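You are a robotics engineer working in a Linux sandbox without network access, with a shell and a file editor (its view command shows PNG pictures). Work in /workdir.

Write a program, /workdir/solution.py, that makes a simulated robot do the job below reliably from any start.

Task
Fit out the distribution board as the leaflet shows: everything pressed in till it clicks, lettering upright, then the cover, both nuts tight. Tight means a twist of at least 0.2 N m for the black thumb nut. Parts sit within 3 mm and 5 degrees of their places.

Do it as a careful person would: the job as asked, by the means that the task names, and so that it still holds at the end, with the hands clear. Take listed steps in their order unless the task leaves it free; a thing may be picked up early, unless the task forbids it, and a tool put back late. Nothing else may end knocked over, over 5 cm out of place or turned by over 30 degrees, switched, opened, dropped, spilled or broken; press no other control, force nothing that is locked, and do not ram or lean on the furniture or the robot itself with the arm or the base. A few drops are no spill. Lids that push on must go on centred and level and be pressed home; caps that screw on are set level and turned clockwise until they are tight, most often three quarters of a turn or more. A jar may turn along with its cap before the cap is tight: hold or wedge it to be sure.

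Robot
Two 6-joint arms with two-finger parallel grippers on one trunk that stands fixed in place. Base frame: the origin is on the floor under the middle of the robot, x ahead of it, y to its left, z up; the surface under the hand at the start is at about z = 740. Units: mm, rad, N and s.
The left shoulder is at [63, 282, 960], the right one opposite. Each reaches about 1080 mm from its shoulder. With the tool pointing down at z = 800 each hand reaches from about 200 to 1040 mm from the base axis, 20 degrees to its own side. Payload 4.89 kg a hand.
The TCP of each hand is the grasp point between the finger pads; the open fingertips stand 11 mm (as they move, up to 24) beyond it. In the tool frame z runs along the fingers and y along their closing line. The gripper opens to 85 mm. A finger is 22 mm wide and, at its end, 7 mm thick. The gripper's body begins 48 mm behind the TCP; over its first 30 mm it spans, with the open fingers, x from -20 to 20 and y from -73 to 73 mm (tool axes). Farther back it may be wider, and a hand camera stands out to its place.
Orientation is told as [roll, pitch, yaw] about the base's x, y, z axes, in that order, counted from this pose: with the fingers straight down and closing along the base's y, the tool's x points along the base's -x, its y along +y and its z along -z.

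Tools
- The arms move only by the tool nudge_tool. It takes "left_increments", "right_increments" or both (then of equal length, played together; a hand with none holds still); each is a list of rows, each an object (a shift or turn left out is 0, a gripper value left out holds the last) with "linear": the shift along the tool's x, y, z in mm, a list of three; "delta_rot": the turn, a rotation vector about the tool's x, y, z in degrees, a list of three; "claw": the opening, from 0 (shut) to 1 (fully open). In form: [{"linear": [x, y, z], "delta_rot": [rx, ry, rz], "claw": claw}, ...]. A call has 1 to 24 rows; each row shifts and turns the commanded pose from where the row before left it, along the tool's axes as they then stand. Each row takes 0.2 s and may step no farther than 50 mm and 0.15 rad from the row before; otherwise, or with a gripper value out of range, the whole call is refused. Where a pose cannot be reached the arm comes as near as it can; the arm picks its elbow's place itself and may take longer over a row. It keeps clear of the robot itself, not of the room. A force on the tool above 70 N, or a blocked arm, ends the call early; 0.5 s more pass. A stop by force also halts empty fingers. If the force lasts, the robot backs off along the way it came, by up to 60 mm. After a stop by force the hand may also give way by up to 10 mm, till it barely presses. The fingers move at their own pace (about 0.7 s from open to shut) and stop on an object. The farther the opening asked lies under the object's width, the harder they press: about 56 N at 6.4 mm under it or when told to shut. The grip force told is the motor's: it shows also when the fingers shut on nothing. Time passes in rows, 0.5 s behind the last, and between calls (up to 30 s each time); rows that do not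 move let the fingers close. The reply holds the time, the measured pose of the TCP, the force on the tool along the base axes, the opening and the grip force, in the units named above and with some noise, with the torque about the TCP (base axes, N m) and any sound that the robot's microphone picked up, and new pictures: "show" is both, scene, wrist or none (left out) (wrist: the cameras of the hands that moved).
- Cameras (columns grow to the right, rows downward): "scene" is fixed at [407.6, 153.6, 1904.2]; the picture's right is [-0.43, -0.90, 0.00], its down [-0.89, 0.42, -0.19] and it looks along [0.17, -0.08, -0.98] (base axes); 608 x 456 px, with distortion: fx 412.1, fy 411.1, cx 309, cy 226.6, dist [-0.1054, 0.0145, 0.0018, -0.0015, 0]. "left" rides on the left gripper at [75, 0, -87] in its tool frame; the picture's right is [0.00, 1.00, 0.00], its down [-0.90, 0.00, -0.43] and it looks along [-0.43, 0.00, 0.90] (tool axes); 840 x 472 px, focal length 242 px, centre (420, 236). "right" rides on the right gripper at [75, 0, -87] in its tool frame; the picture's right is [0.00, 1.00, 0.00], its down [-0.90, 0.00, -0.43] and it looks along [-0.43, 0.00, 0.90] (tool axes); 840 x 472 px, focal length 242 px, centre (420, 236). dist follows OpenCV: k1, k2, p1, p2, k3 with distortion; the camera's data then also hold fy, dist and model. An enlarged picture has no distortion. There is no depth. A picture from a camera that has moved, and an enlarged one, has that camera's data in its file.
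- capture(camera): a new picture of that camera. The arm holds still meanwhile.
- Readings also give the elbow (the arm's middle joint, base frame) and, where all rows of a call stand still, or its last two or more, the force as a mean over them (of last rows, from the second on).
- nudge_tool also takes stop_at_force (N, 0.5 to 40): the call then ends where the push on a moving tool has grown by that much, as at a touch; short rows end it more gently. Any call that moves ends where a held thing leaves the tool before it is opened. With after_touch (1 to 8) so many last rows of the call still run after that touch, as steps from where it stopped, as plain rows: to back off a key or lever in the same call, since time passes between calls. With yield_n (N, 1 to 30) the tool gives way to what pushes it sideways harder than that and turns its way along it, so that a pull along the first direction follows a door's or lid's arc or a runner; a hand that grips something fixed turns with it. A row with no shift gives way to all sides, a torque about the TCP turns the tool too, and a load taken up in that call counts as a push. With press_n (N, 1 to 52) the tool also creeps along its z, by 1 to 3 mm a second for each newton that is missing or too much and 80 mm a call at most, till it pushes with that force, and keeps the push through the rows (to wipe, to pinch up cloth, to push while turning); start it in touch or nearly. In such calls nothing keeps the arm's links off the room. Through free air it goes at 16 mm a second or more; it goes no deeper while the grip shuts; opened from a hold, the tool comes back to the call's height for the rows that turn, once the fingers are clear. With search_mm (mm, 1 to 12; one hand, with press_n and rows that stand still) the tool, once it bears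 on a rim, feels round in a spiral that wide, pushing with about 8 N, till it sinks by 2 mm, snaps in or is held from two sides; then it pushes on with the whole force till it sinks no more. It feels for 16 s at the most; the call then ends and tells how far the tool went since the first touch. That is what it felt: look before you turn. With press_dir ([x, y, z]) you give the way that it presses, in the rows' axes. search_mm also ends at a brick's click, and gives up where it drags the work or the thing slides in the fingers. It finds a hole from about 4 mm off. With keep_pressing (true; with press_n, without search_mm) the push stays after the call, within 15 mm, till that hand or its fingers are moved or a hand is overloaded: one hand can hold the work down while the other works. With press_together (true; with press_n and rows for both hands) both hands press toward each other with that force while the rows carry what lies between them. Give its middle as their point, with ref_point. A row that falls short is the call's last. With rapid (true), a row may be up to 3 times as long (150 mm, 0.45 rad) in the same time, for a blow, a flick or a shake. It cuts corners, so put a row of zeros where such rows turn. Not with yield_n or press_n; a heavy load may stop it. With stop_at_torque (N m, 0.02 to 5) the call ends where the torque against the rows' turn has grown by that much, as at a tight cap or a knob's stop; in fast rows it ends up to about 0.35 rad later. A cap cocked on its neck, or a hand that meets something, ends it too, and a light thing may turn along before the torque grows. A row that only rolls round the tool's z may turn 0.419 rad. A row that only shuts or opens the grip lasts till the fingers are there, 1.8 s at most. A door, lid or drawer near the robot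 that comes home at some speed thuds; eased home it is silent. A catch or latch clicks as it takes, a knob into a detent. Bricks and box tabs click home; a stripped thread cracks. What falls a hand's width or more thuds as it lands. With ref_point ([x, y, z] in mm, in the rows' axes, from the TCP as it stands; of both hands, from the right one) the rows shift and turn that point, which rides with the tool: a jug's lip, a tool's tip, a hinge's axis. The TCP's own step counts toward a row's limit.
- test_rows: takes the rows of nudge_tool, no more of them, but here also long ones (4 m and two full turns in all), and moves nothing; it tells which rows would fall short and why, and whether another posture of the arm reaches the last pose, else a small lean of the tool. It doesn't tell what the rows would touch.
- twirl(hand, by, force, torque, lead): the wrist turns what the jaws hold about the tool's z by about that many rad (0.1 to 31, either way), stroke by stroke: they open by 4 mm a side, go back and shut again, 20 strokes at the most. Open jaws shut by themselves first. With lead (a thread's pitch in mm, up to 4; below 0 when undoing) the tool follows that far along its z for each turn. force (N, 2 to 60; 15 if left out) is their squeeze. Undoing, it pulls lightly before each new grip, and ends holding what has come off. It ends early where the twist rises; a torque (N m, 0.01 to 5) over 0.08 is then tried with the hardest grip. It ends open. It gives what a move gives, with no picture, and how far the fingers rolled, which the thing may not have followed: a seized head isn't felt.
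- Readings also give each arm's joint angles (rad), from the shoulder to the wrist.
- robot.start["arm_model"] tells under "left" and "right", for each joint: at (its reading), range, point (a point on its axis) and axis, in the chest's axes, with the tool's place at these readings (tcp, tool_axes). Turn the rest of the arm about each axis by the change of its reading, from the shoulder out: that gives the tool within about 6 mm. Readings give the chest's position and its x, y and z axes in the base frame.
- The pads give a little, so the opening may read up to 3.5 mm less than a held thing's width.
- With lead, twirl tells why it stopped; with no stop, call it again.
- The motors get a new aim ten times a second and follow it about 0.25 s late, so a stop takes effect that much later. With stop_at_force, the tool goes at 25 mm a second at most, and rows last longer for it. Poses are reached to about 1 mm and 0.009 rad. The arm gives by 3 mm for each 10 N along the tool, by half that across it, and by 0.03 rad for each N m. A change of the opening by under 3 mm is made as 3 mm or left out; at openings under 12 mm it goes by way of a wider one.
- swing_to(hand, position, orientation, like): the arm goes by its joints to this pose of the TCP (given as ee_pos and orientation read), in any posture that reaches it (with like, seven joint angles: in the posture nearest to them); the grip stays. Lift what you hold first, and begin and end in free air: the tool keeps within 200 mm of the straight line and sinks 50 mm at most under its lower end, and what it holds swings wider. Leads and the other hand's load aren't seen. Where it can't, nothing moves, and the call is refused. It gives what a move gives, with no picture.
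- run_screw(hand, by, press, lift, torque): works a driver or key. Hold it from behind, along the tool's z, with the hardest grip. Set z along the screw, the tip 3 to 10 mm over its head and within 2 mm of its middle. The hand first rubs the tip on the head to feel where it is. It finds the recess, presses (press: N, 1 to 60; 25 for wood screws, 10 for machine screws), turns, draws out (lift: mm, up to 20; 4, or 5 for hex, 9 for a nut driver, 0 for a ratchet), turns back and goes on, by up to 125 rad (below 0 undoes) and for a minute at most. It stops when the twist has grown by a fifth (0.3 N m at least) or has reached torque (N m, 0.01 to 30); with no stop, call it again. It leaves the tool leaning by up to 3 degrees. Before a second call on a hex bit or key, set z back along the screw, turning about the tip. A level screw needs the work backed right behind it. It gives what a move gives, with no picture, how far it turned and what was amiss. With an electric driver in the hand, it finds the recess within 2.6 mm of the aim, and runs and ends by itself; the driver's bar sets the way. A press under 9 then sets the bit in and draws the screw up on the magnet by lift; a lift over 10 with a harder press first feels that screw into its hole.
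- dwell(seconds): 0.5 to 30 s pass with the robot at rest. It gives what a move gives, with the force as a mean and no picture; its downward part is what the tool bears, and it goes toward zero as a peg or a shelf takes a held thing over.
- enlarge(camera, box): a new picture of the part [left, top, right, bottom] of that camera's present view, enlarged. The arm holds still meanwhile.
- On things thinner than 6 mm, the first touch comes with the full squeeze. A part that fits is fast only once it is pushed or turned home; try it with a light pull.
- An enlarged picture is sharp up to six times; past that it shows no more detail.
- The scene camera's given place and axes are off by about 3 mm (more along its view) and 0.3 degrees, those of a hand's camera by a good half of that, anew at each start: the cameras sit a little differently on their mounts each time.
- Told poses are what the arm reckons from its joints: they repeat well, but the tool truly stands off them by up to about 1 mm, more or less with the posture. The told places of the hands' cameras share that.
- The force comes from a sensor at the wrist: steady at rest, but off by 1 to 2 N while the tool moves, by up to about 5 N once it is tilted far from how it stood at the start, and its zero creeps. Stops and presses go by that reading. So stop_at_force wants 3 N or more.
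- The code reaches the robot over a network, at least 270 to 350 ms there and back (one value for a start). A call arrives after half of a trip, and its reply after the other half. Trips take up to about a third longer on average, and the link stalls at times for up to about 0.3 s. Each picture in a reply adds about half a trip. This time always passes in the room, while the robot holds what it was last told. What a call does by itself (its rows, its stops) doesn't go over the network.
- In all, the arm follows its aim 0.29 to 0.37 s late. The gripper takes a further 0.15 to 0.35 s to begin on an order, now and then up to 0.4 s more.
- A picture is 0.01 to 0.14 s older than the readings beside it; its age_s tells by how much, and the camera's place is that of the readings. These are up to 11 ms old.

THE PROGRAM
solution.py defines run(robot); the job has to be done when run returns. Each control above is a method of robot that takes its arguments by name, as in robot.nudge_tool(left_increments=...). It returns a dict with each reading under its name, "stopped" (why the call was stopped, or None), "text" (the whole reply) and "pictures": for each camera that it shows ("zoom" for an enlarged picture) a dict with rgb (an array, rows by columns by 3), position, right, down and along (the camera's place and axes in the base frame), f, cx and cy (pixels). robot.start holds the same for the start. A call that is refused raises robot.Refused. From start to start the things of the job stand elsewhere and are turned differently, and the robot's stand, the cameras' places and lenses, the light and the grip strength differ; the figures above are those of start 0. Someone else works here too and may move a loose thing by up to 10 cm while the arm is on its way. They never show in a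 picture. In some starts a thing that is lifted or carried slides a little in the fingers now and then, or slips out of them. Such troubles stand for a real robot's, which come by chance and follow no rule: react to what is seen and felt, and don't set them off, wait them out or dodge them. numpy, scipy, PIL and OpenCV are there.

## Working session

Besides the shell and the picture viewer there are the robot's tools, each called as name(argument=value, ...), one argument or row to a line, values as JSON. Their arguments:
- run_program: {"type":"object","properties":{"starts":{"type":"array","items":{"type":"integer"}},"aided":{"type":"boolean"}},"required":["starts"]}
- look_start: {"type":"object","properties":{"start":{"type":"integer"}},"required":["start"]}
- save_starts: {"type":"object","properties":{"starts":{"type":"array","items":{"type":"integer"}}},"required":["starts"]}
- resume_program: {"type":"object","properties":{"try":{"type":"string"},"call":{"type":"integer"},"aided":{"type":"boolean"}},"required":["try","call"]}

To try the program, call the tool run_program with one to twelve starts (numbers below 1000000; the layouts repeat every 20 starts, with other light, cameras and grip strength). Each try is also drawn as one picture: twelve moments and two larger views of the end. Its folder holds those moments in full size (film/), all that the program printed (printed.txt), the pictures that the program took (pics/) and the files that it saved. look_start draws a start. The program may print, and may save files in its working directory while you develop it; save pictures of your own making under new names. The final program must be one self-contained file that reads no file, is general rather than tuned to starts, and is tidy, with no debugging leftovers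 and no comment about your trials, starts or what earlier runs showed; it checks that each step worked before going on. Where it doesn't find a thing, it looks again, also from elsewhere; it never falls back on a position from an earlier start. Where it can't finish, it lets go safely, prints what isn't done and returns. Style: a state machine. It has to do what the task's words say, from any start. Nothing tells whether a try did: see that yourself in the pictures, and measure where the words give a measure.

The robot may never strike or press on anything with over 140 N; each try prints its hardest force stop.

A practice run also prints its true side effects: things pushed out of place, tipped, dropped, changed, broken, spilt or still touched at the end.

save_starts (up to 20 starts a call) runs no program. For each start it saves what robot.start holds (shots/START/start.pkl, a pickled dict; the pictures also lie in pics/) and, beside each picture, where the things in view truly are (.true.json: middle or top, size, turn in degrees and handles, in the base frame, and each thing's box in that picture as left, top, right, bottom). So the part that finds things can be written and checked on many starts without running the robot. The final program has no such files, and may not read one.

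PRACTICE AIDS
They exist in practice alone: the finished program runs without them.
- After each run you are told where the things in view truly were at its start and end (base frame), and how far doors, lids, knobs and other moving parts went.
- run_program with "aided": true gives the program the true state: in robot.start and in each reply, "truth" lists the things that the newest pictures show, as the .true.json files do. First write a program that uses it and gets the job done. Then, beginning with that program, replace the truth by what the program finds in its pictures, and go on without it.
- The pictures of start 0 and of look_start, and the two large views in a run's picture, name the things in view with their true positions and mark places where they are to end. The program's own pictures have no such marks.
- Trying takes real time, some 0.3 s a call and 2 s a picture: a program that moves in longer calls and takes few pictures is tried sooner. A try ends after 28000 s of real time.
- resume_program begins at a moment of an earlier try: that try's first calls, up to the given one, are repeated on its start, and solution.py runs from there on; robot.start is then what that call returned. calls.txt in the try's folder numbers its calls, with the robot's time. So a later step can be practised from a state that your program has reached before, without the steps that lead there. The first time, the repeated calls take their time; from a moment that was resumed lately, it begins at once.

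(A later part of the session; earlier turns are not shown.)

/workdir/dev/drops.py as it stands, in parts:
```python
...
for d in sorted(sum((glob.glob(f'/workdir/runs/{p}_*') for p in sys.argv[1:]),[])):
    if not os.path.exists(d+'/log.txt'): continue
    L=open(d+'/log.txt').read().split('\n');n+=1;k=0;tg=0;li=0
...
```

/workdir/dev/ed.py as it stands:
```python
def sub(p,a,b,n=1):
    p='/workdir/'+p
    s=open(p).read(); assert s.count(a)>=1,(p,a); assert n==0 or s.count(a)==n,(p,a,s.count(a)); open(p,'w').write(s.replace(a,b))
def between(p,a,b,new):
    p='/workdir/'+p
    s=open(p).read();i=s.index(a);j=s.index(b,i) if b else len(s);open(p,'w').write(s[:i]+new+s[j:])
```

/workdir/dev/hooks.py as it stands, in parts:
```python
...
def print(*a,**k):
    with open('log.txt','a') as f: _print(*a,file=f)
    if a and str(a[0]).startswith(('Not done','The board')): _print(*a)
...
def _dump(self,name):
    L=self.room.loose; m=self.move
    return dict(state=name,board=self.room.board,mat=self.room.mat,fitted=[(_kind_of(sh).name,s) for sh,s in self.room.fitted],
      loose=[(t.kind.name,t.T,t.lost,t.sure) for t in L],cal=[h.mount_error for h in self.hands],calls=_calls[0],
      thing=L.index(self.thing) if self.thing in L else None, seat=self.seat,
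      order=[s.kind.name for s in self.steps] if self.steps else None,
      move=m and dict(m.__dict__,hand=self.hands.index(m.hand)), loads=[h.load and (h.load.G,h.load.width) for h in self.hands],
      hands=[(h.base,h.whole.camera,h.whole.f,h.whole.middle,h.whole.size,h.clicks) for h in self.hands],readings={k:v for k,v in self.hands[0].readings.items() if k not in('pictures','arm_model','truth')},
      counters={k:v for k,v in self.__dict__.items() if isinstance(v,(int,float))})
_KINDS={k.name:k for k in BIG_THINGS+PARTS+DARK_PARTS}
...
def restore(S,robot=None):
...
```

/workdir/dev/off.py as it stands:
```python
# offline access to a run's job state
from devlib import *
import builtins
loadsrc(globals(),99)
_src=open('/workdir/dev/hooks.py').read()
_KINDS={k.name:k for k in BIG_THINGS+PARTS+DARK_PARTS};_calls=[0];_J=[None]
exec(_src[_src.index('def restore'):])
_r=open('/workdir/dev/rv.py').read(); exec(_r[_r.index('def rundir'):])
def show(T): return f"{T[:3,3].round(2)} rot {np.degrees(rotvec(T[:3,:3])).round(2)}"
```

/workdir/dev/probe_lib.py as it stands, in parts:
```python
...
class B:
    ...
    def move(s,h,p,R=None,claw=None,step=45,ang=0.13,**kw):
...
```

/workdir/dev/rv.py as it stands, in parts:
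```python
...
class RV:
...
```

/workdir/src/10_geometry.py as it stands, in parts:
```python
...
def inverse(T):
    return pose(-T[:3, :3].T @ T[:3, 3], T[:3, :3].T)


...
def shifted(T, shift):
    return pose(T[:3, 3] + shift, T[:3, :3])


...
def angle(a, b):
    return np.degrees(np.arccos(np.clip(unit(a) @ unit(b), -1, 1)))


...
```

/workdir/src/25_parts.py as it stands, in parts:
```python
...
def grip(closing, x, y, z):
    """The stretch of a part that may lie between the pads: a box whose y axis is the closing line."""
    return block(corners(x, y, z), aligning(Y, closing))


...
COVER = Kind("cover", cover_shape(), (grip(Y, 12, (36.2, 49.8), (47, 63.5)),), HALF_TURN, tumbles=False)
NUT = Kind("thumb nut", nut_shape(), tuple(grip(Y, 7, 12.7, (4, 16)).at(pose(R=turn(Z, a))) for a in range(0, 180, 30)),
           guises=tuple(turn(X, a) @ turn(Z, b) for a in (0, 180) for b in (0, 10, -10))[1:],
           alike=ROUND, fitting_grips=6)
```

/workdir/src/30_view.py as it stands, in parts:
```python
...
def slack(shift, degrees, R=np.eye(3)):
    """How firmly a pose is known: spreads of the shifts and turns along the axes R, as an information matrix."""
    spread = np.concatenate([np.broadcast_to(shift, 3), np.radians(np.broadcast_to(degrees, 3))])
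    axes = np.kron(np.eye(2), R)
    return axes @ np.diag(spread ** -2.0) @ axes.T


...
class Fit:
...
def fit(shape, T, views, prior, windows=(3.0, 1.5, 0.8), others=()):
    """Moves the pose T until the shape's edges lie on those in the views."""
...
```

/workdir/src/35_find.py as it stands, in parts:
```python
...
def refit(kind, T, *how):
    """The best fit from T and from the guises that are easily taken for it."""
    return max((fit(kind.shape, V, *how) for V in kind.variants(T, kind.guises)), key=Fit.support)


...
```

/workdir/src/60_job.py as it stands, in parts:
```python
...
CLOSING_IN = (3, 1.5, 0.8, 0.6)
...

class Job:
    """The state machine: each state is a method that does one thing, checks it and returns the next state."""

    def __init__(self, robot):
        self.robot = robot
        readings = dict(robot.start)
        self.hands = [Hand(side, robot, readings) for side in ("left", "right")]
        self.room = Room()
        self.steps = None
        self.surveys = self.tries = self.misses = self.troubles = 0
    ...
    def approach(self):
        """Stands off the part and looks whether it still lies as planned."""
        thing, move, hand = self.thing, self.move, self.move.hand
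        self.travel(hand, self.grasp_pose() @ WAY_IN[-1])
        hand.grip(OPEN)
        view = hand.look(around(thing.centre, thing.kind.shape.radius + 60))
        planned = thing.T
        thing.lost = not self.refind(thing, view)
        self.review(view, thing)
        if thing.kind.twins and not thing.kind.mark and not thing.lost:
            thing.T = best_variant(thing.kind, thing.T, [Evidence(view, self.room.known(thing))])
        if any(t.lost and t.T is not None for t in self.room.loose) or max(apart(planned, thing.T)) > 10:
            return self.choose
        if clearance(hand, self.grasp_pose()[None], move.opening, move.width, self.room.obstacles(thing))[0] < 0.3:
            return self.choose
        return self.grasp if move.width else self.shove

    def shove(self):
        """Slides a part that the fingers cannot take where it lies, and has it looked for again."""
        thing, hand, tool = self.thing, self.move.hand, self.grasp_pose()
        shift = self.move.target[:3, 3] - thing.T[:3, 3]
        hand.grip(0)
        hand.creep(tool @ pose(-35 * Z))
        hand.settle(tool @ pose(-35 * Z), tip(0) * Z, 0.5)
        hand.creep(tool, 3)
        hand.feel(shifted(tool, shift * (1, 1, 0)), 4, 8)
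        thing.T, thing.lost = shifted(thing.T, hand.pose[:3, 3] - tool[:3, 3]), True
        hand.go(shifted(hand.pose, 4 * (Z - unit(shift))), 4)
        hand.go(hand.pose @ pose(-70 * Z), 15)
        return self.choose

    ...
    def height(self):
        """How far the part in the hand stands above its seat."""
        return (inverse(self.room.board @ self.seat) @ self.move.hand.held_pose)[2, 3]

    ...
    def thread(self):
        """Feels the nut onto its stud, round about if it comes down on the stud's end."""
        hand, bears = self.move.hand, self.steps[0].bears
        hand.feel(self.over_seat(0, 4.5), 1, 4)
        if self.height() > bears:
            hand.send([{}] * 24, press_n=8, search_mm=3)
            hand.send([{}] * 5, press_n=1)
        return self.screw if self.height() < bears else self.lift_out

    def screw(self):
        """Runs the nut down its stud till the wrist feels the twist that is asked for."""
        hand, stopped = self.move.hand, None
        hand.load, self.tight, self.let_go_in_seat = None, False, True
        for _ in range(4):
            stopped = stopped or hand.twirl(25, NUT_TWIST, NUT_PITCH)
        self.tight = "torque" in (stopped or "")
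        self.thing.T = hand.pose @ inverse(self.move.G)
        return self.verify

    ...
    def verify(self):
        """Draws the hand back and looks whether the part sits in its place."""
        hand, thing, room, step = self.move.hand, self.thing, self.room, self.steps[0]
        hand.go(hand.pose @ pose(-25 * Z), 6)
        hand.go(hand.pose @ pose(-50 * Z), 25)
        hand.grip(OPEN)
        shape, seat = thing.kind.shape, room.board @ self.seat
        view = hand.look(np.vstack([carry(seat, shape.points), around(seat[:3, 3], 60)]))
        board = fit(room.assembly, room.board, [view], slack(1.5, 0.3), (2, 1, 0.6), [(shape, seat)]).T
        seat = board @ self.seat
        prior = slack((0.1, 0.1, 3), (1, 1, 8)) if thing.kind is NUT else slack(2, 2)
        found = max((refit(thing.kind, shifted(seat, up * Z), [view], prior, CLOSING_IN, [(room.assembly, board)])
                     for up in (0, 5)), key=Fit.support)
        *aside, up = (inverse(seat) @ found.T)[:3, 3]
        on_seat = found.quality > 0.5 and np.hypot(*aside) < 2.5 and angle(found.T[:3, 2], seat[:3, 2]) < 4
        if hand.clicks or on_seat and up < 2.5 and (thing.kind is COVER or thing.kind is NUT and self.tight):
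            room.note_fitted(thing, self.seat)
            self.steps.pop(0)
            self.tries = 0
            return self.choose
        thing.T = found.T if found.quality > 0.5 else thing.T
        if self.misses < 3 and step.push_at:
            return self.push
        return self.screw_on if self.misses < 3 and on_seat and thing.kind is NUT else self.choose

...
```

```bash
cd /workdir/dev; export OMP_NUM_THREADS=1 OPENBLAS_NUM_THREADS=1; cat rv.py | sed -n 1,60p; cat > tn.py <<'E'
exec(open('off.py').read())
import glob,re,os
for d in sorted(glob.glob('/workdir/runs/01[0-6]_start*')):
    run=os.path.basename(d)
    try: log=open(d+'/log.txt').read()
    except: continue
    ms=list(re.finditer(r'== verify \[thumb nut\] t=\d+ call=(\d+).*?fit verify pic(\d+)',log,re.S))
    if not ms: continue
    try: R=RV(run)
    except Exception as e: print(run,'skip',e); continue
    for m in ms:
        c,p=int(m[1]),int(m[2])
        try:
            S=[s for s in R.st if s['calls']==c and s['state']=='verify'][0]
            view=R.view(p)
        except Exception as e: print(run,'skip',repr(e)); continue
        job=restore(S);room=job.room;shape=NUT.shape;seat=room.board@job.seat
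        board=fit(room.assembly,room.board,[view],slack(1.5,0.3),(2,1,0.6),[(shape,seat)]).T
        seat=board@job.seat;out=[]
        for lat in (0.1,0.5,1.0):
            f=max((refit(NUT,shifted(seat,up*Z),[view],slack((lat,lat,3),(1,1,8)),CLOSING_IN,[(room.assembly,board)]) for up in (0,5)),key=Fit.support)
            e=(inverse(seat)@f.T)[:3,3]
            out.append(f'q{f.quality:.2f} a{np.hypot(*e[:2]):.1f} up{e[2]:5.1f} t{angle(f.T[:3,2],seat[:3,2]):.1f}')
        print(run,c,'tight' if S['counters'].get('tight') else 'LOOSE',' | '.join(out),flush=True)
E
timeout 560 python3 tn.py
```

```text
from devlib import *
loadsrc(globals(),55)
def rundir(run): return glob.glob(f'/workdir/runs/{run}*')[0]
def states(run):
    out=[];f=open(rundir(run)+'/states.pkl','rb')
    while True:
        try: out.append(pickle.load(f))
        except EOFError: return out
class RV:
    def __init__(s,run):
        d=rundir(run); s.d=d
        s.files=sorted(glob.glob(d+'/pics/*zoom.png'),key=lambda f:int(os.path.basename(f).split('_')[0]))
        calls=[l.split() for l in open(d+'/calls.txt')]
        s.calls=[int(c[0]) for c in calls if c[3]=='enlarge']
        s.st=states(run)
        s.meta={}
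        if os.path.exists(d+'/views.pkl'):
            f=open(d+'/views.pkl','rb')
            while True:
                try: m=pickle.load(f); s.meta[m['call']]=m
                except EOFError: break
            s.calls=sorted(s.meta)
    def state(s,call): return [x for x in s.st if x['calls']<call][-1]
    def view(s,call,side=0,opening=85):
        p=loadpic(s.files[s.calls.index(call)+len(s.files)-len(s.calls)])
        if call in s.meta:
            m=s.meta[call]; v=View(p,m['camera'],[(gripper_shape(round(m['opening'])),m['pose'])]); v.tool=m['pose']; v.meta=m; return v
        cam=camera_of(p); st=loadpic(s.d+f'/pics/000_{["left","right"][side]}.png')
        S=pickle.load(open('/workdir/shots/0/start.pkl','rb'));sd=['left','right'][side]
        mount=inverse(pose(S[sd+'_ee_pos'],Rotation.from_euler('xyz',S[sd+'_orientation']).as_matrix()@DOWN))@camera_of(S['pictures'][sd])
        tool=cam@inverse(mount)
        v=View(p,cam@s.st[-1]['cal'][side],[(gripper_shape(round(opening)),tool)]); v.tool=tool; return v
011_start10 567 LOOSE q0.98 a0.0 up  0.1 t0.3 | q0.98 a0.4 up -0.6 t0.2 | q0.98 a0.4 up -0.8 t0.1
011_start10 598 LOOSE q0.97 a0.1 up  0.0 t0.7 | q0.97 a0.5 up -0.9 t0.2 | q0.97 a0.5 up -0.9 t0.1
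011_start11 586 LOOSE q0.97 a0.0 up  1.0 t1.0 | q0.98 a0.8 up -0.8 t0.3 | q0.98 a0.8 up -0.9 t0.3
011_start11 618 LOOSE q0.97 a0.0 up  0.9 t0.7 | q0.97 a0.7 up -0.5 t0.4 | q0.97 a0.8 up -0.7 t0.3
011_start12 638 LOOSE q0.96 a0.1 up -0.5 t1.5 | q0.96 a0.5 up -0.7 t0.1 | q0.96 a0.6 up -0.7 t0.1
011_start12 672 LOOSE q0.98 a0.1 up  1.0 t1.2 | q0.97 a0.6 up -0.2 t0.4 | q0.97 a0.7 up -0.4 t0.4
011_start13 634 LOOSE q0.93 a0.1 up  0.6 t1.9 | q0.99 a0.8 up -0.8 t0.3 | q0.99 a1.0 up -1.2 t0.3
011_start13 661 LOOSE q0.93 a0.1 up  0.3 t0.9 | q0.95 a0.5 up -0.5 t0.2 | q0.95 a0.6 up -0.7 t0.2
011_start3 588 LOOSE q0.97 a0.0 up -1.4 t0.3 | q0.97 a0.3 up -2.2 t0.4 | q0.97 a0.5 up -2.6 t0.5
011_start3 619 LOOSE q0.94 a0.1 up -2.4 t1.2 | q0.94 a0.4 up -2.1 t0.4 | q0.94 a0.4 up -2.3 t0.4
011_start5 772 LOOSE q0.21 a0.0 up  0.4 t0.1 | q0.20 a0.4 up 16.6 t179.6 | q0.22 a0.6 up 16.1 t179.9
011_start6 601 LOOSE q0.95 a0.0 up -0.3 t1.0 | q0.95 a0.5 up -1.0 t0.1 | q0.95 a0.5 up -1.1 t0.1
011_start6 633 LOOSE q0.95 a0.1 up  0.2 t1.0 | q0.96 a0.8 up -1.5 t0.3 | q0.96 a0.9 up -1.9 t0.2
011_start7 567 LOOSE q0.95 a0.1 up  1.4 t2.2 | q0.98 a0.8 up  0.1 t0.6 | q0.98 a0.9 up -0.2 t0.6
011_start7 645 LOOSE q0.90 a0.1 up  1.2 t1.8 | q0.96 a1.0 up -0.8 t0.4 | q0.96 a1.2 up -1.3 t0.4
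011_start8 583 LOOSE q0.91 a0.1 up -0.3 t1.9 | q0.98 a0.9 up -2.0 t0.3 | q0.98 a1.0 up -2.3 t0.3
011_start8 615 LOOSE q0.92 a0.1 up  1.6 t1.4 | q0.96 a0.8 up -0.1 t0.5 | q0.95 a1.0 up -0.6 t0.5
011_start9 602 LOOSE q0.97 a0.0 up  0.3 t0.6 | q0.96 a0.6 up -0.9 t0.0 | q0.96 a0.7 up -1.1 t0.0
011_start9 632 LOOSE q0.08 a0.0 up 20.6 t180.0 | q0.08 a0.4 up 19.0 t179.8 | q0.07 a0.1 up 20.6 t180.0
011_start9 674 LOOSE q0.90 a0.6 up 22.2 t178.5 | q0.93 a1.0 up 21.1 t179.7 | q0.93 a1.1 up 20.7 t179.6
012_start5 107 tight q0.85 a0.1 up  1.8 t1.5 | q0.98 a1.1 up -0.8 t0.4 | q0.97 a1.3 up -1.2 t0.3
012_start5 144 tight q0.82 a0.1 up  1.0 t1.4 | q0.96 a1.2 up -1.6 t0.2 | q0.96 a1.6 up -2.6 t0.2
012_start7 84 tight q0.98 a0.0 up  1.5 t0.9 | q0.97 a0.7 up  0.1 t0.4 | q0.97 a0.9 up -0.4 t0.4
012_start9 85 tight q0.42 a0.0 up -1.2 t0.1 | q0.96 a1.2 up -0.6 t0.6 | q0.97 a1.3 up -0.6 t0.4
012_start9 116 tight q0.80 a0.1 up  0.0 t2.8 | q0.97 a1.0 up -1.5 t0.6 | q0.97 a1.1 up -1.9 t0.4
013_start15 615 tight q0.69 a0.2 up  0.7 t3.3 | q0.97 a1.0 up -0.1 t0.4 | q0.98 a1.0 up -0.3 t0.4
013_start15 642 tight q0.89 a0.1 up  0.7 t2.5 | q0.96 a0.8 up -0.4 t0.4 | q0.96 a0.8 up -0.6 t0.4
013_start16 732 tight q0.93 a0.0 up  0.3 t2.0 | q0.96 a0.6 up -0.6 t0.5 | q0.97 a0.6 up -0.6 t0.5
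013_start16 763 tight q0.93 a0.1 up  1.2 t1.3 | q0.96 a0.7 up -0.3 t0.4 | q0.96 a0.9 up -0.6 t0.4
013_start17 679 tight q0.85 a0.1 up  1.0 t2.5 | q0.97 a0.9 up -0.4 t0.4 | q0.97 a1.0 up -0.9 t0.4
013_start17 710 tight q0.96 a0.0 up  1.1 t0.8 | q0.96 a0.8 up -0.7 t0.3 | q0.97 a0.9 up -0.9 t0.2
013_start18 628 tight q0.91 a0.0 up  1.6 t0.7 | q0.96 a1.2 up -1.1 t0.4 | q0.96 a1.4 up -1.6 t0.3
013_start18 655 tight q0.87 a0.1 up  1.9 t1.0 | q0.96 a1.4 up -1.2 t0.4 | q0.96 a1.7 up -2.0 t0.4
013_start19 576 tight q0.87 a0.1 up  1.1 t1.9 | q0.98 a1.0 up -1.0 t0.4 | q0.97 a1.2 up -1.4 t0.3
013_start19 611 tight q0.74 a0.2 up  1.7 t3.3 | q0.95 a1.2 up -0.4 t0.5 | q0.95 a1.3 up -0.5 t0.5
013_start24 619 tight q0.96 a0.1 up -1.6 t0.3 | q0.97 a0.0 up -1.4 t0.4 | q0.97 a0.1 up -1.5 t0.4
013_start25 744 tight q0.74 a0.1 up  0.9 t2.6 | q0.96 a1.2 up -1.4 t0.5 | q0.96 a1.4 up -1.9 t0.5
013_start25 776 tight q0.91 a0.1 up  1.5 t1.5 | q0.96 a0.9 up -0.3 t0.2 | q0.96 a1.1 up -0.8 t0.3
013_start29 603 tight q0.95 a0.0 up  0.8 t1.1 | q0.97 a0.7 up -0.6 t0.3 | q0.96 a0.8 up -0.8 t0.3
013_start29 632 tight q0.97 a0.1 up -0.2 t0.2 | q0.97 a0.4 up -1.0 t0.1 | q0.97 a0.4 up -1.0 t0.1
013_start4 614 tight q0.82 a0.1 up  1.4 t2.4 | q0.97 a1.1 up -0.8 t0.4 | q0.97 a1.3 up -1.2 t0.3
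013_start4 643 tight q0.78 a0.1 up  1.2 t1.8 | q0.97 a1.3 up -1.7 t0.3 | q0.96 a1.4 up -2.0 t0.3
014_start21 703 tight q0.97 a0.0 up -0.2 t0.8 | q0.96 a0.6 up -1.4 t0.1 | q0.96 a0.7 up -1.5 t0.1
014_start21 797 tight q0.90 a0.1 up  1.5 t1.8 | q0.95 a0.9 up -0.3 t0.5 | q0.95 a1.0 up -0.5 t0.4
014_start23 734 tight q0.95 a0.1 up -1.1 t2.0 | q0.97 a0.6 up -1.0 t0.3 | q0.97 a0.6 up -1.0 t0.2
014_start23 782 tight q0.89 a0.1 up -0.1 t2.1 | q0.95 a0.9 up -1.4 t0.1 | q0.96 a1.0 up -1.7 t0.1
015_start46 757 tight q0.96 a0.1 up -1.3 t2.3 | q0.96 a0.6 up -0.7 t0.5 | q0.96 a0.7 up -0.6 t0.5
015_start47 739 tight q0.96 a0.0 up  0.5 t0.8 | q0.97 a0.6 up -0.7 t0.2 | q0.97 a0.8 up -1.2 t0.3
015_start47 771 tight q0.94 a0.1 up  0.8 t1.1 | q0.96 a1.0 up -1.3 t0.3 | q0.96 a1.2 up -1.6 t0.2
015_start48 694 tight q0.91 a0.1 up  0.1 t1.8 | q0.98 a0.9 up -1.5 t0.3 | q0.98 a1.0 up -1.9 t0.3
015_start51 701 tight q0.83 a0.1 up -0.5 t3.2 | q0.98 a0.8 up -1.2 t0.5 | q0.97 a0.9 up -1.5 t0.5
015_start51 729 tight q0.97 a0.2 up -0.9 t1.1 | q0.97 a0.5 up -1.2 t0.2 | q0.97 a0.5 up -1.2 t0.2
015_start53 681 tight q0.94 a0.2 up -2.2 t0.8 | q0.96 a0.5 up -2.2 t0.5 | q0.96 a0.5 up -2.2 t0.5
015_start53 708 tight q0.97 a0.2 up -2.7 t0.9 | q0.97 a0.3 up -2.6 t0.5 | q0.97 a0.3 up -2.6 t0.5
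015_start54 740 tight q0.96 a0.1 up -0.7 t1.5 | q0.97 a0.6 up -1.1 t0.1 | q0.97 a0.6 up -1.1 t0.1
015_start54 771 tight q0.95 a0.1 up -0.9 t1.0 | q0.96 a0.4 up -1.4 t0.2 | q0.96 a0.5 up -1.6 t0.2
015_start55 882 tight q0.97 a0.0 up  0.2 t0.6 | q0.97 a0.8 up -1.4 t0.1 | q0.96 a1.0 up -1.7 t0.1
015_start55 908 tight q0.88 a0.1 up  1.4 t1.9 | q0.97 a1.0 up -0.5 t0.2 | q0.97 a1.3 up -1.2 t0.2
015_start64 750 tight q0.75 a0.1 up  0.1 t3.4 | q0.96 a0.9 up -0.3 t0.6 | q0.96 a0.9 up -0.2 t0.5
015_start64 779 tight q0.90 a0.1 up -0.4 t2.3 | q0.97 a0.7 up -1.3 t0.4 | q0.97 a0.8 up -1.3 t0.3
016_start100 823 tight q0.93 a0.1 up  1.2 t1.6 | q0.97 a0.9 up -0.5 t0.4 | q0.97 a1.1 up -0.9 t0.4
016_start100 852 tight q0.81 a0.1 up  2.1 t3.1 | q0.96 a1.1 up  0.1 t0.5 | q0.96 a1.2 up -0.1 t0.4
016_start101 665 tight q0.95 a0.1 up  0.4 t1.4 | q0.97 a0.8 up -1.2 t0.5 | q0.97 a1.0 up -1.4 t0.4
016_start101 690 tight q0.90 a0.1 up  1.3 t1.3 | q0.96 a1.0 up -0.8 t0.4 | q0.96 a1.1 up -1.0 t0.3
016_start102 609 tight q0.89 a0.1 up  1.7 t1.3 | q0.97 a1.1 up -0.9 t0.5 | q0.96 a1.2 up -1.2 t0.4
016_start102 643 tight q0.87 a0.1 up  2.4 t2.5 | q0.97 a0.9 up  0.9 t0.6 | q0.97 a1.1 up  0.4 t0.6
016_start103 615 tight q0.48 a0.0 up -0.2 t0.2 | q0.96 a1.1 up -0.2 t0.6 | q0.95 a1.2 up -0.4 t0.6
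016_start105 655 LOOSE q0.17 a0.0 up -0.5 t0.1 | q0.17 a0.3 up -0.2 t0.2 | q0.19 a0.7 up  0.4 t0.1
016_start105 691 tight q0.48 a0.0 up -0.4 t0.3 | q0.97 a1.2 up -0.8 t0.5 | q0.97 a1.2 up -0.9 t0.4
016_start106 735 tight q0.92 a0.1 up  1.4 t1.1 | q0.96 a1.0 up -0.6 t0.4 | q0.95 a1.2 up -1.0 t0.3
016_start106 768 tight q0.96 a0.1 up  1.9 t1.6 | q0.97 a0.9 up  0.1 t0.5 | q0.96 a1.0 up -0.2 t0.5
016_start109 828 tight q0.45 a0.0 up  1.2 t0.3 | q0.96 a1.2 up -0.4 t0.6 | q0.96 a1.2 up -0.6 t0.6
016_start112 613 tight q0.90 a0.1 up  0.0 t2.0 | q0.95 a0.8 up -1.4 t0.3 | q0.95 a1.0 up -1.9 t0.3
016_start112 647 tight q0.89 a0.1 up  0.4 t2.9 | q0.96 a0.8 up -0.4 t0.5 | q0.96 a0.8 up -0.4 t0.4
016_start113 638 tight q0.97 a0.1 up -0.4 t0.8 | q0.96 a0.5 up -1.2 t0.1 | q0.96 a0.5 up -1.4 t0.1
016_start113 667 tight q0.97 a0.0 up -1.5 t0.3 | q0.97 a0.1 up -1.6 t0.2 | q0.97 a0.0 up -1.4 t0.2
016_start116 631 tight q0.97 a0.1 up -0.5 t0.5 | q0.97 a0.2 up -0.9 t0.2 | q0.97 a0.3 up -0.9 t0.2
016_start116 663 tight q0.96 a0.1 up -1.5 t0.3 | q0.96 a0.2 up -1.9 t0.2 | q0.96 a0.2 up -1.7 t0.2
016_start118 594 tight q0.95 a0.0 up -0.5 t0.8 | q0.96 a0.5 up -1.4 t0.2 | q0.96 a0.7 up -1.8 t0.2
016_start118 623 tight q0.95 a0.0 up  0.9 t0.5 | q0.96 a1.0 up -1.3 t0.1 | q0.96 a1.1 up -1.5 t0.1
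016_start119 691 tight q0.97 a0.1 up  0.3 t1.3 | q0.97 a0.6 up -0.6 t0.2 | q0.97 a0.6 up -0.8 t0.1
016_start119 721 tight q0.95 a0.0 up -0.2 t0.2 | q0.95 a0.2 up -0.6 t0.2 | q0.95 a0.2 up -0.7 t0.2
```

```bash
cd /workdir; python3 - <<'E'
import glob,re
rows=[]
for f in sorted(glob.glob('runs/01[0-6]*/log.txt')):
    log=open(f).read()
    for m in re.finditer(r'== thread .*?\n(.*?)== (\w+) .*?\n(.*?)== ',log,re.S):
        hs=[float(h.split()[2]) for h in re.findall(r'height \[(.*?)\]',m[1])]
        lat=[h for h in re.findall(r'height \[(.*?)\]',m[1])][:1]
        went=re.findall(r'first touch: (\[.*?\])',m[1])
        rolled=sum(float(x) for x in re.findall(r'fingers rolled: ([\d.]+)',m[3]))
        stop=re.findall(r"stopped: (.*?)'",m[3])
        rows.append((hs[0] if hs else -1,hs[1:],lat,went,m[2],round(rolled,1),[s[:22] for s in stop],f[5:-8]))
for r in sorted(rows): print(*r)
E
```

```text
4.37 [] ['-0.86 -0.2   4.37'] [] screw 37.7 ['the twist at the wrist'] 013_start24
4.49 [] [' 0.46 -0.02  4.49'] [] screw 37.5 ['the twist at the wrist'] 015_start46
4.55 [] ['0.33 0.21 4.55'] [] screw 37.5 ['the twist at the wrist'] 015_start53
4.72 [] [' 0.83 -1.41  4.72'] [] screw 37.8 ['the twist at the wrist'] 012_start9
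4.75 [] ['-0.54  0.28  4.75'] [] screw 37.5 ['the twist at the wrist'] 015_start54
4.89 [] [' 0.93 -0.35  4.89'] [] screw 37.6 ['the twist at the wrist'] 016_start101
4.94 [] ['-0.17  0.42  4.94'] [] screw 37.7 ['the twist at the wrist'] 016_start118
4.95 [] [' 0.46 -0.31  4.95'] [] screw 37.5 ['the twist at the wrist'] 014_start23
5.12 [] [' 0.63 -0.43  5.12'] [] screw 37.6 ['the twist at the wrist'] 016_start113
5.25 [] [' 1.2  -0.13  5.25'] [] screw 37.5 ['the twist at the wrist'] 016_start112
5.25 [] ['-0.46  0.73  5.25'] [] screw 37.8 ['the twist at the wrist'] 016_start105
5.26 [] ['-0.24  0.69  5.26'] [] screw 37.5 ['the twist at the wrist'] 013_start16
5.31 [] ['0.84 0.64 5.31'] [] screw 37.6 ['the twist at the wrist'] 016_start109
5.35 [] ['-1.02  0.73  5.35'] [] screw 37.7 ['the twist at the wrist'] 016_start101
5.36 [] ['0.22 0.1  5.36'] [] screw 37.6 ['the twist at the wrist'] 016_start116
5.4 [] ['0.21 0.56 5.4 '] [] screw 37.8 ['the twist at the wrist'] 016_start113
5.5 [] [' 0.36 -0.6   5.5 '] [] screw 37.8 ['the twist at the wrist'] 015_start51
5.55 [] [' 0.44 -0.61  5.55'] [] screw 37.7 ['the twist at the wrist'] 015_start64
5.55 [] ['0.45 0.52 5.55'] [] screw 37.7 ['the twist at the wrist'] 014_start21
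5.64 [] [' 1.25 -0.35  5.64'] [] screw 37.8 ['the twist at the wrist'] 013_start4
5.65 [] ['-0.62  0.23  5.65'] [] screw 37.5 ['the twist at the wrist'] 013_start29
5.67 [] [' 0.08 -0.65  5.67'] [] screw 37.5 ['the twist at the wrist'] 015_start47
5.67 [] [' 0.48 -0.47  5.67'] [] screw 37.9 ['the twist at the wrist'] 016_start119
5.78 [] ['0.1  0.11 5.78'] [] screw 37.9 ['the twist at the wrist'] 015_start54
5.78 [] ['1.32 0.41 5.78'] [] screw 37.9 ['the twist at the wrist'] 013_start4
5.81 [] ['-0.16 -0.76  5.81'] [] screw 37.9 ['the twist at the wrist'] 014_start23
5.84 [] [' 0.44 -0.31  5.84'] [] screw 37.6 ['the twist at the wrist'] 016_start119
5.84 [] [' 0.56 -0.73  5.84'] [] screw 37.6 ['the twist at the wrist'] 013_start25
5.86 [] [' 0.25 -0.23  5.86'] [] screw 37.8 ['the twist at the wrist'] 013_start29
5.87 [] ['-0.19 -1.01  5.87'] [] screw 37.7 ['the twist at the wrist'] 016_start100
5.9 [] ['0.99 0.43 5.9 '] [] screw 37.8 ['the twist at the wrist'] 015_start64
5.92 [] [' 0.14 -1.28  5.92'] [] screw 37.8 ['the twist at the wrist'] 015_start55
6.05 [] ['0.73 0.53 6.05'] [] screw 37.8 ['the twist at the wrist'] 016_start112
6.16 [] ['0.85 0.34 6.16'] [] screw 37.8 ['the twist at the wrist'] 016_start118
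7.77 [] ['-0.4   0.48  7.77'] [] screw 2.6 ['the grip shut on nothi'] 016_start105
8.26 [] [' 0.88 -0.21  8.26'] [] screw 40.8 ['the twist at the wrist'] 015_start53
8.73 [4.64] ['-0.65  0.08  8.73'] ['[-0.1, -0.1, 0.0]'] screw 37.6 ['the twist at the wrist'] 015_start55
8.9 [4.7] ['0.46 0.37 8.9 '] ['[0.0, 0.0, 0.0]'] screw 37.6 ['the twist at the wrist'] 016_start100
8.9 [5.01] ['-0.86  0.46  8.9 '] ['[0.0, 0.0, 0.0]'] screw 37.8 ['the twist at the wrist'] 015_start51
9.01 [5.01] [' 0.46 -0.34  9.01'] ['[-0.1, -0.1, 0.0]'] screw 37.5 ['the twist at the wrist'] 013_start15
9.15 [5.04] ['-0.07 -0.14  9.15'] ['[0.6, 0.1, -4.0]'] screw 37.8 ['the twist at the wrist'] 016_start102
9.27 [5.39] ['0.11 0.74 9.27'] ['[-0.2, -0.2, 0.0]'] screw 37.5 ['the twist at the wrist'] 013_start17
9.45 [4.74] ['0.41 0.19 9.45'] ['[0.2, 0.2, 0.0]'] screw 37.6 ['the twist at the wrist'] 016_start106
9.49 [5.29] ['0.67 0.19 9.49'] ['[0.0, 0.1, -0.1]'] screw 37.7 ['the twist at the wrist'] 016_start106
9.56 [5.86] ['0.03 0.61 9.56'] ['[0.2, 0.1, 0.0]'] screw 37.7 ['the twist at the wrist'] 013_start15
9.67 [5.37] [' 0.16 -0.13  9.67'] ['[-0.7, 0.1, -4.4]'] screw 37.9 ['the twist at the wrist'] 016_start116
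9.81 [5.61] ['0.74 0.39 9.81'] ['[0.1, 0.1, -0.1]'] screw 37.7 ['the twist at the wrist'] 013_start18
9.88 [5.16] ['-0.24  0.02  9.88'] ['[1.7, 0.4, -4.8]'] screw 37.6 ['the twist at the wrist'] 013_start25
9.89 [6.08] ['0.25 0.17 9.89'] ['[0.2, 0.1, 0.0]'] screw 37.7 ['the twist at the wrist'] 016_start102
9.99 [4.48] ['-0.02  2.47  9.99'] ['[3.0, -0.3, -5.0]'] screw 37.7 ['the twist at the wrist'] 012_start5
10.21 [5.81] [' 0.77 -0.09 10.21'] ['[-0.4, -0.8, -4.2]'] screw 37.4 ['the twist at the wrist'] 012_start5
10.22 [5.32] ['-0.49 -1.9  10.22'] ['[0.3, -2.2, -5.0]'] screw 37.5 ['the twist at the wrist'] 012_start9
10.24 [5.34] ['-0.24  0.54 10.24'] ['[1.8, 0.0, -4.9]'] screw 37.7 ['the twist at the wrist'] 013_start17
10.36 [5.36] [' 0.38  0.58 10.36'] ['[1.4, 0.9, -4.9]'] screw 37.9 ['the twist at the wrist'] 013_start16
10.39 [5.39] ['-0.18  0.31 10.39'] ['[1.4, 0.8, -4.8]'] screw 37.5 ['the twist at the wrist'] 013_start19
10.44 [5.83] ['-0.54 -0.42 10.44'] ['[0.1, -0.7, -4.5]'] screw 37.5 ['the twist at the wrist'] 016_start103
10.44 [5.95] ['-0.   -1.62 10.44'] ['[-0.6, 0.1, -4.4]'] screw 37.5 ['the twist at the wrist'] 012_start7
10.53 [5.43] ['-0.46  0.09 10.53'] ['[-0.1, -0.1, 0.0]'] screw 37.8 ['the twist at the wrist'] 014_start21
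10.6 [5.49] [' 0.37  0.36 10.6 '] ['[0.2, -0.1, -0.4]'] screw 37.8 ['the twist at the wrist'] 013_start18
10.61 [5.81] ['-0.91  0.23 10.61'] ['[1.7, 0.0, -4.9]'] screw 37.8 ['the twist at the wrist'] 015_start47
10.61 [5.9] ['-1.02 -0.7  10.61'] ['[1.6, -1.1, -4.9]'] screw 37.8 ['the twist at the wrist'] 015_start48
10.79 [5.78] [' 0.62 -0.83 10.79'] ['[0.8, 1.8, -4.9]'] screw 37.9 ['the twist at the wrist'] 013_start19
11.82 [7.11] ['-0.44  0.76 11.82'] ['[1.6, 0.8, -4.8]'] screw 37.8 ['the twist at the wrist'] 012_start7
```

```bash
cd /workdir; export OMP_NUM_THREADS=1 OPENBLAS_NUM_THREADS=1; cat > dev/t.py <<'E'
from ed import *
p='src/60_job.py'
sub(p,'''class Job:
''','''def rise(seat, T):
    """How far a part at T stands above its seat: endless unless it is square over it."""
    *aside, up = (inverse(seat) @ T)[:3, 3]
    return up if np.hypot(*aside) < 2.5 and angle(T[:3, 2], seat[:3, 2]) < 4 else np.inf


class Job:
''')
sub(p,'''        return self.grasp if move.width else self.shove
''','''        if thing.kind is NUT and move.fitting and rise(move.target, thing.T) < self.steps[0].bears:
            return self.screw_on
        return self.grasp if move.width else self.shove
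''')
sub(p,'''        hand.grip(0)
        if not -4 < hand.opening - move.width < 2.5 + abs(move.twist) / 3:
            hand.grip(move.opening)
            raise Blocked
''','''        # The fingertips reach farther as they shut, so a wide grip is tried before it is shut all the way.
        for opening in (move.width - 10, 0) if move.width > 40 else (0,):
            hand.grip(opening)
            if not -4 < hand.opening - move.width < 2.5 + abs(move.twist) / 3:
                hand.grip(move.opening)
                raise Blocked
''')
sub(p,'''        if self.height() > bears:
            hand.send''','''        if self.height() > bears - 2:
            hand.send''')
sub(p,'''slack((0.1, 0.1, 3), (1, 1, 8))''','''slack((0.6, 0.6, 3), (1, 1, 8))''')
sub(p,'''        *aside, up = (inverse(seat) @ found.T)[:3, 3]
        on_seat = found.quality > 0.5 and np.hypot(*aside) < 2.5 and angle(found.T[:3, 2], seat[:3, 2]) < 4
        if hand.clicks or on_seat and up < 2.5 and (thing.kind is COVER or thing.kind is NUT and self.tight):
''','''        up = rise(seat, found.T) if found.quality > 0.5 else np.inf
        if hand.clicks or up < 2.5 and (thing.kind is COVER or thing.kind is NUT and self.tight):
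''')
sub(p,'''self.misses < 3 and on_seat and thing.kind is NUT else''','''self.misses < 3 and up < step.bears and thing.kind is NUT else''')
E
(cd dev; python3 t.py); sed -n 195,215p src/50_plan.py; cat dev/build.sh; grep -n "clicks" src/*.py
```

```text
                        best[way] = (i, opening, value)
        return sorted(best.values(), key=lambda pick: pick[2])[:3]

    def seat_costs(self, hand, grasps):
        """For each grasp: what it costs at the best of the equal seats, and which that is."""
        if (hand, id(grasps)) not in self.fits:
            tilt = np.degrees(np.arccos(np.clip(-grasps.G[:, 2, 2], -1, 1)))
            on_axis = np.hypot(*grasps.G[:, :2, 3].T) < 0.5
            usable = np.nonzero((on_axis & (tilt < 1) if self.kind is NUT else tilt < 35) & (grasps.cost < 4))[0]
            costs = np.full((len(self.seats), len(tilt)), np.inf)
            for row, seat in zip(costs, self.seats):
                tools = seat @ grasps.G[usable]
                gaps = clearance(hand, tools, release_opening(grasps.width), grasps.width, self.obstacles)
                cost = tilt[usable] / 3 + strain(hand, tools) + 0.25 * np.maximum(0, 2.5 - gaps)
                row[usable] = np.where(gaps > 0.9, cost, np.inf)
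            self.fits[hand, id(grasps)] = costs.min(0), costs.argmin(0)
        return self.fits[hand, id(grasps)]

    def fitting_moves(self, T):
        for hand, grasps in itertools.product(self.hands, grasps_of(self.kind)):
            if grasps.fitting and T[2, 2] > 0.5:
#!/bin/bash
# usage: build.sh upto [extra files]
cd /workdir; up=$1; shift
: > solution.py
for f in src/[0-9]*.py; do n=$(basename $f | cut -c1-2); [ $n -le $up ] && cat $f >> solution.py; done
for f in "$@"; do cat $f >> solution.py; done
python3 -m py_compile solution.py && wc -l solution.py
src/40_arm.py:146:        self.clicks = 0
src/40_arm.py:171:        self.clicks += any(line.startswith("heard") and ("snap" in line or "click" in line)
src/40_arm.py:216:        """Pushes straight down with one force after the other till something clicks, and eases off again."""
src/40_arm.py:219:            if not self.clicks:
src/60_job.py:408:        hand.clicks = 0
src/60_job.py:419:            if self.height() > step.bears - 1 and not hand.clicks:
src/60_job.py:435:        """Pushes the part home till it clicks."""
src/60_job.py:501:        if hand.clicks or up < 2.5 and (thing.kind is COVER or thing.kind is NUT and self.tight):
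```

```bash
cd /workdir; export OMP_NUM_THREADS=1 OPENBLAS_NUM_THREADS=1; cat > dev/t.py <<'E'
from ed import *
p='src/60_job.py'
sub(p,'''        hand.load, self.tight, self.let_go_in_seat = None, False, True
''','''        hand.load, hand.clicks, self.tight, self.let_go_in_seat = None, 0, False, True
''')
E
(cd dev; python3 t.py); ls dev; grep -l restore dev/*; cat dev/resume* dev/mkres* 2>/dev/null | head -40
```

```text
a.txt
b.txt
build.sh
bundle.py
c.txt
dbg.py
devlib.py
drops.py
ed.py
grip.py
hooks.py
label.py
m.png
meas1.py
meas2.py
meas3.py
meas4.py
meas5.py
meas6.py
meas7.py
meas8.py
mont.py
off.py
p1.py
p2.py
p3.py
p4.py
p5.py
probe_lib.py
resume.py
rv.py
src_bak_014
stats.py
sum.py
t.py
t2.py
tfind.py
tn.py
tp.py
tplan.py
tri.py
tseek.py
x_drop.py
x_nut.py
dev/hooks.py
dev/off.py
dev/resume.py
dev/t2.py
dev/tn.py
dev/tp.py
dev/tseek.py
# usage: resume.py run call [state]  -> builds solution.py that goes on from that state
import sys,base64,pickle,glob,subprocess,zlib
d=glob.glob(f'/workdir/runs/{sys.argv[1]}*')[0];f=open(d+'/states.pkl','rb');S=[]
while True:
    try: S.append(pickle.load(f))
    except EOFError: break
S=[s for s in S if s['calls']==int(sys.argv[2]) and (len(sys.argv)<4 or s['state']==sys.argv[3])][0]
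open('/workdir/dev/_resume.py','w').write(f'''
import base64,zlib
_S=_pk.loads(zlib.decompress(base64.b64decode({base64.b64encode(zlib.compress(pickle.dumps(S)))!r})))
def run(robot):
    job=restore(_S,robot); job.run(getattr(job,_S['state']))
''')
print(d,S['state']);subprocess.run(['/workdir/dev/build.sh','99','dev/hooks.py','dev/_resume.py']+sys.argv[4:])grep: dev/src_bak_014: Is a directory
```

```bash
cd /workdir; export OMP_NUM_THREADS=1 OPENBLAS_NUM_THREADS=1; python3 dev/resume.py 016_start103 619 choose; sed -n 617,621p runs/016_start103/calls.txt | cut -c1-200
```

```text
2423 solution.py
/workdir/runs/016_start103 choose
617 1419.2 s nudge_tool
618 1421.2 s nudge_tool
619 1421.7 s enlarge
620 1428.4 s nudge_tool
621 1432.0 s nudge_tool
```

resume_program(
  try="016_start103",
  call=619,
)

```text
start 103: the program ran to its end; ended at 1700 s after 45 calls; force stops 0; side effects: none; picture: runs/017_start103/film.png
truly, at the start (base frame, mm): board cover middle [521.0, -333.0, 773.0], turned 155.0 degrees; neutral bar middle [648.0, 438.0, 748.0], turned 137.0 degrees; earth bar middle [714.0, 324.0, 748.0], turned -67.0 degrees; main switch middle [806.0, 253.0, 758.0], turned 166.0 degrees; surge base middle [526.0, 427.0, 749.0], turned 48.0 degrees; surge cartridge middle [349.0, 106.0, 749.0], turned 2.0 degrees; earth leakage trip middle [802.0, 373.0, 758.0], turned -54.0 degrees; green breaker middle [495.0, 276.0, 777.0], turned -98.0 degrees; red breaker middle [636.0, 207.0, 777.0], turned -56.0 degrees; blue breaker middle [511.0, 328.0, 777.0], turned -83.0 degrees; yellow breaker middle [451.0, 130.0, 777.0], turned -91.0 degrees; comb busbar middle [727.0, -363.0, 750.0], turned 73.0 degrees; black thumb nut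 middle [698.0, -223.0, 748.0], turned -165.0 degrees; black thumb nut middle [859.0, -376.0, 748.0], turned -175.0 degrees
truly, at the end (base frame, mm): board cover middle [605.0, -39.0, 801.0], turned -90.0 degrees; neutral bar middle [673.0, 5.0, 766.0], turned 90.0 degrees; earth bar middle [673.0, -85.0, 766.0], turned 90.0 degrees; main switch middle [605.0, 23.0, 791.0], turned -90.0 degrees; surge base middle [605.0, -4.0, 777.0], turned -90.0 degrees; surge cartridge middle [605.0, -5.0, 799.0], turned -90.0 degrees; earth leakage trip middle [605.0, -31.0, 791.0], turned -90.0 degrees; green breaker middle [605.0, -58.0, 791.0], turned -90.0 degrees; red breaker middle [605.0, -76.0, 791.0], turned -90.0 degrees; blue breaker middle [605.0, -94.0, 791.0], turned -90.0 degrees; yellow breaker middle [605.0, -112.0, 791.0], turned -90.0 degrees; comb busbar middle [562.0, -76.0, 800.0], turned -90.0 degrees; black thumb nut middle [539.0, 57.0, 823.0], turned -116.0 degrees; black thumb nut middle [539.0, -137.0, 823.0], turned -158.0 degrees; grey clamp middle [465.0, 730.0, 750.0], turned 0.0 degrees; grey clamp middle [527.0, 730.0, 750.0], turned 0.0 degrees
The board is fitted out.
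```

```bash
cd /workdir; export OMP_NUM_THREADS=1 OPENBLAS_NUM_THREADS=1; cut -c1-260 runs/017_start103/log.txt | head -50; dev/build.sh 99; grep -c "development hooks" solution.py; awk 'length>120' solution.py | wc -l; python3 -m pyflakes solution.py 2>/dev/null; sed -n 1,40p solution.py
```

```text
== choose [thumb nut] t=1422 call=619 real=1066
== plan [thumb nut] t=1422 call=619 real=1066
   move thumb nut at [539.  57. 823.] left w25/39 tilt 1>0 twist 0.0 cost 0.9 tip [0. 0. 5.] to seat
== approach [thumb nut] t=1422 call=619 real=1068
   fit refind pic622 r15 q 0.98 n 223 moved [-0.08 -0.4  -0.64] rot [-0.21 -0.03 -0.26]
== screw_on [thumb nut] t=1431 call=622 real=1075
== screw [thumb nut] t=1446 call=629 real=1084
   > 630 left [539.8  56.3 843.9] F [-0.1  1.1  0.1] M [-0.12  0.    0.  ] w 39.2 ['fingers rolled: 0.087', 'strokes: 2', 'stopped: the twist at the wrist rose to the torque asked for']
== verify [thumb nut] t=1459 call=630 real=1098
   fit verify pic634 r178 q 0.91 n 276 moved [0.64 0.36 0.1 ] rot [ 0.18 -0.21 -0.1 ]
   fit verify pic634 r15 q 0.97 n 219 moved [-1.16 -0.24 -0.5 ] rot [  0.04  -0.52 -10.95]
   fit verify pic634 r15 q 0.97 n 217 moved [-1.04 -0.2  -5.26] rot [  0.01  -0.48 -10.97]
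== choose [thumb nut] t=1465 call=634 real=1104
== plan [thumb nut] t=1465 call=634 real=1104
   move thumb nut at [ 860. -377.  748.] right w25/39 tilt 0>0 twist 0.0 cost 0.1 tip [0. 0. 5.] to seat
== approach [thumb nut] t=1465 call=634 real=1105
   fit refind pic637 r15 q 0.98 n 218 moved [ 0.    0.25 -0.04] rot [ 0.1   0.05 -0.09]
== grasp [thumb nut] t=1475 call=637 real=1112
   gripped 25.3 44.6 [0.3 0.9 0. ]
== bring [thumb nut] t=1491 call=644 real=1123
   fit see_load pic646 r15 q 0.97 n 145 moved [0.14 0.32 0.35] rot [-0.02 -0.01  0.01]
   fit see_seat pic646 r178 q 0.79 n 317 moved [0.7  0.06 0.12] rot [0.04 0.2  0.05]
== insert [thumb nut] t=1494 call=646 real=1129
   fit see_load pic649 r15 q 0.96 n 147 moved [-0.26 -0.23 -0.06] rot [-0.01  0.    0.01]
   fit see_seat pic649 r178 q 0.80 n 325 moved [-0.01 -0.38 -0.12] rot [-0.01  0.12  0.03]
== thread [thumb nut] t=1506 call=653 real=1141
   > 654 right [ 538.6 -137.   854.2] F [1.  1.1 0.6] M [-0.09  0.    0.01] w 25.3 ['stopped in row 18 (right hand): touch']
   height [ 0.44  0.24 10.05] rot [-0.11 -0.03 -0.17] F [1.  1.1 0.6]
   > 655 right [ 539.  -136.9  850.1] F [ 0.4 -0.6  1.2] M [-0.08 -0.04  0.01] w 25.3 ['the right tool went since the first touch: [0.7, 0.1, -3.9]', 'stopped in row 24 (right hand): it sank and bears again, or is held from two sides; the commanded pose is now
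   height [0.87 0.13 5.95] rot [-0.11 -0.15 -0.28] F [-0.1  0.1  0.7]
== screw [thumb nut] t=1518 call=656 real=1155
   > 657 right [ 538.5 -136.   848.4] F [-0.1  1.4  0. ] M [-0.21 -0.03 -0.01] w 38.1 ['fingers rolled: 18.5', 'strokes: 7']
   > 658 right [ 539.7 -136.4  847.6] F [0.2 0.7 0.4] M [-0.1   0.02  0.  ] w 38.1 ['fingers rolled: 15.882', 'strokes: 6']
   > 659 right [ 539.2 -136.9  847.5] F [0.5 1.1 0.1] M [-0.16  0.07  0.01] w 38.5 ['fingers rolled: 3.299', 'strokes: 4', 'stopped: the twist at the wrist rose to the torque asked for']
== verify [thumb nut] t=1689 call=659 real=1320
   fit verify pic663 r178 q 0.76 n 302 moved [-0.06  0.29 -0.6 ] rot [ 0.02 -0.49 -0.08]
   fit verify pic663 r15 q 0.95 n 216 moved [ 0.37 -0.8  -0.65] rot [0.62 0.14 7.07]
   fit verify pic663 r15 q 0.96 n 216 moved [ 0.3  -0.73 -5.44] rot [0.62 0.1  6.99]
== choose [thumb nut] t=1695 call=663 real=1326
== finish [thumb nut] t=1695 call=663 real=1326
   peak MB 227
The board is fitted out.
2302 solution.py
0
0
import itertools
from dataclasses import dataclass, replace
from functools import cached_property, lru_cache

import cv2
import numpy as np
from scipy.spatial import ConvexHull
from scipy.spatial.transform import Rotation

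# ------------------------------------------------------------------ geometry

X, Y, Z = np.eye(3)


def unit(v):
    v = np.asarray(v, float)
    return v / np.maximum(np.linalg.norm(v, axis=-1, keepdims=True), 1e-12)


def batches(items, size):
    return [items[first:first + size] for first in range(0, len(items), size)]


def turn(axis, degrees):
    return cv2.Rodrigues(unit(axis) * np.radians(degrees))[0]


def rotvec(R):
    return Rotation.from_matrix(R).as_rotvec()


def pose(position=(0, 0, 0), R=np.eye(3)):
    T = np.eye(4)
    T[:3, :3], T[:3, 3] = R, position
    return T


def inverse(T):
    return pose(-T[:3, :3].T @ T[:3, 3], T[:3, :3].T)
```

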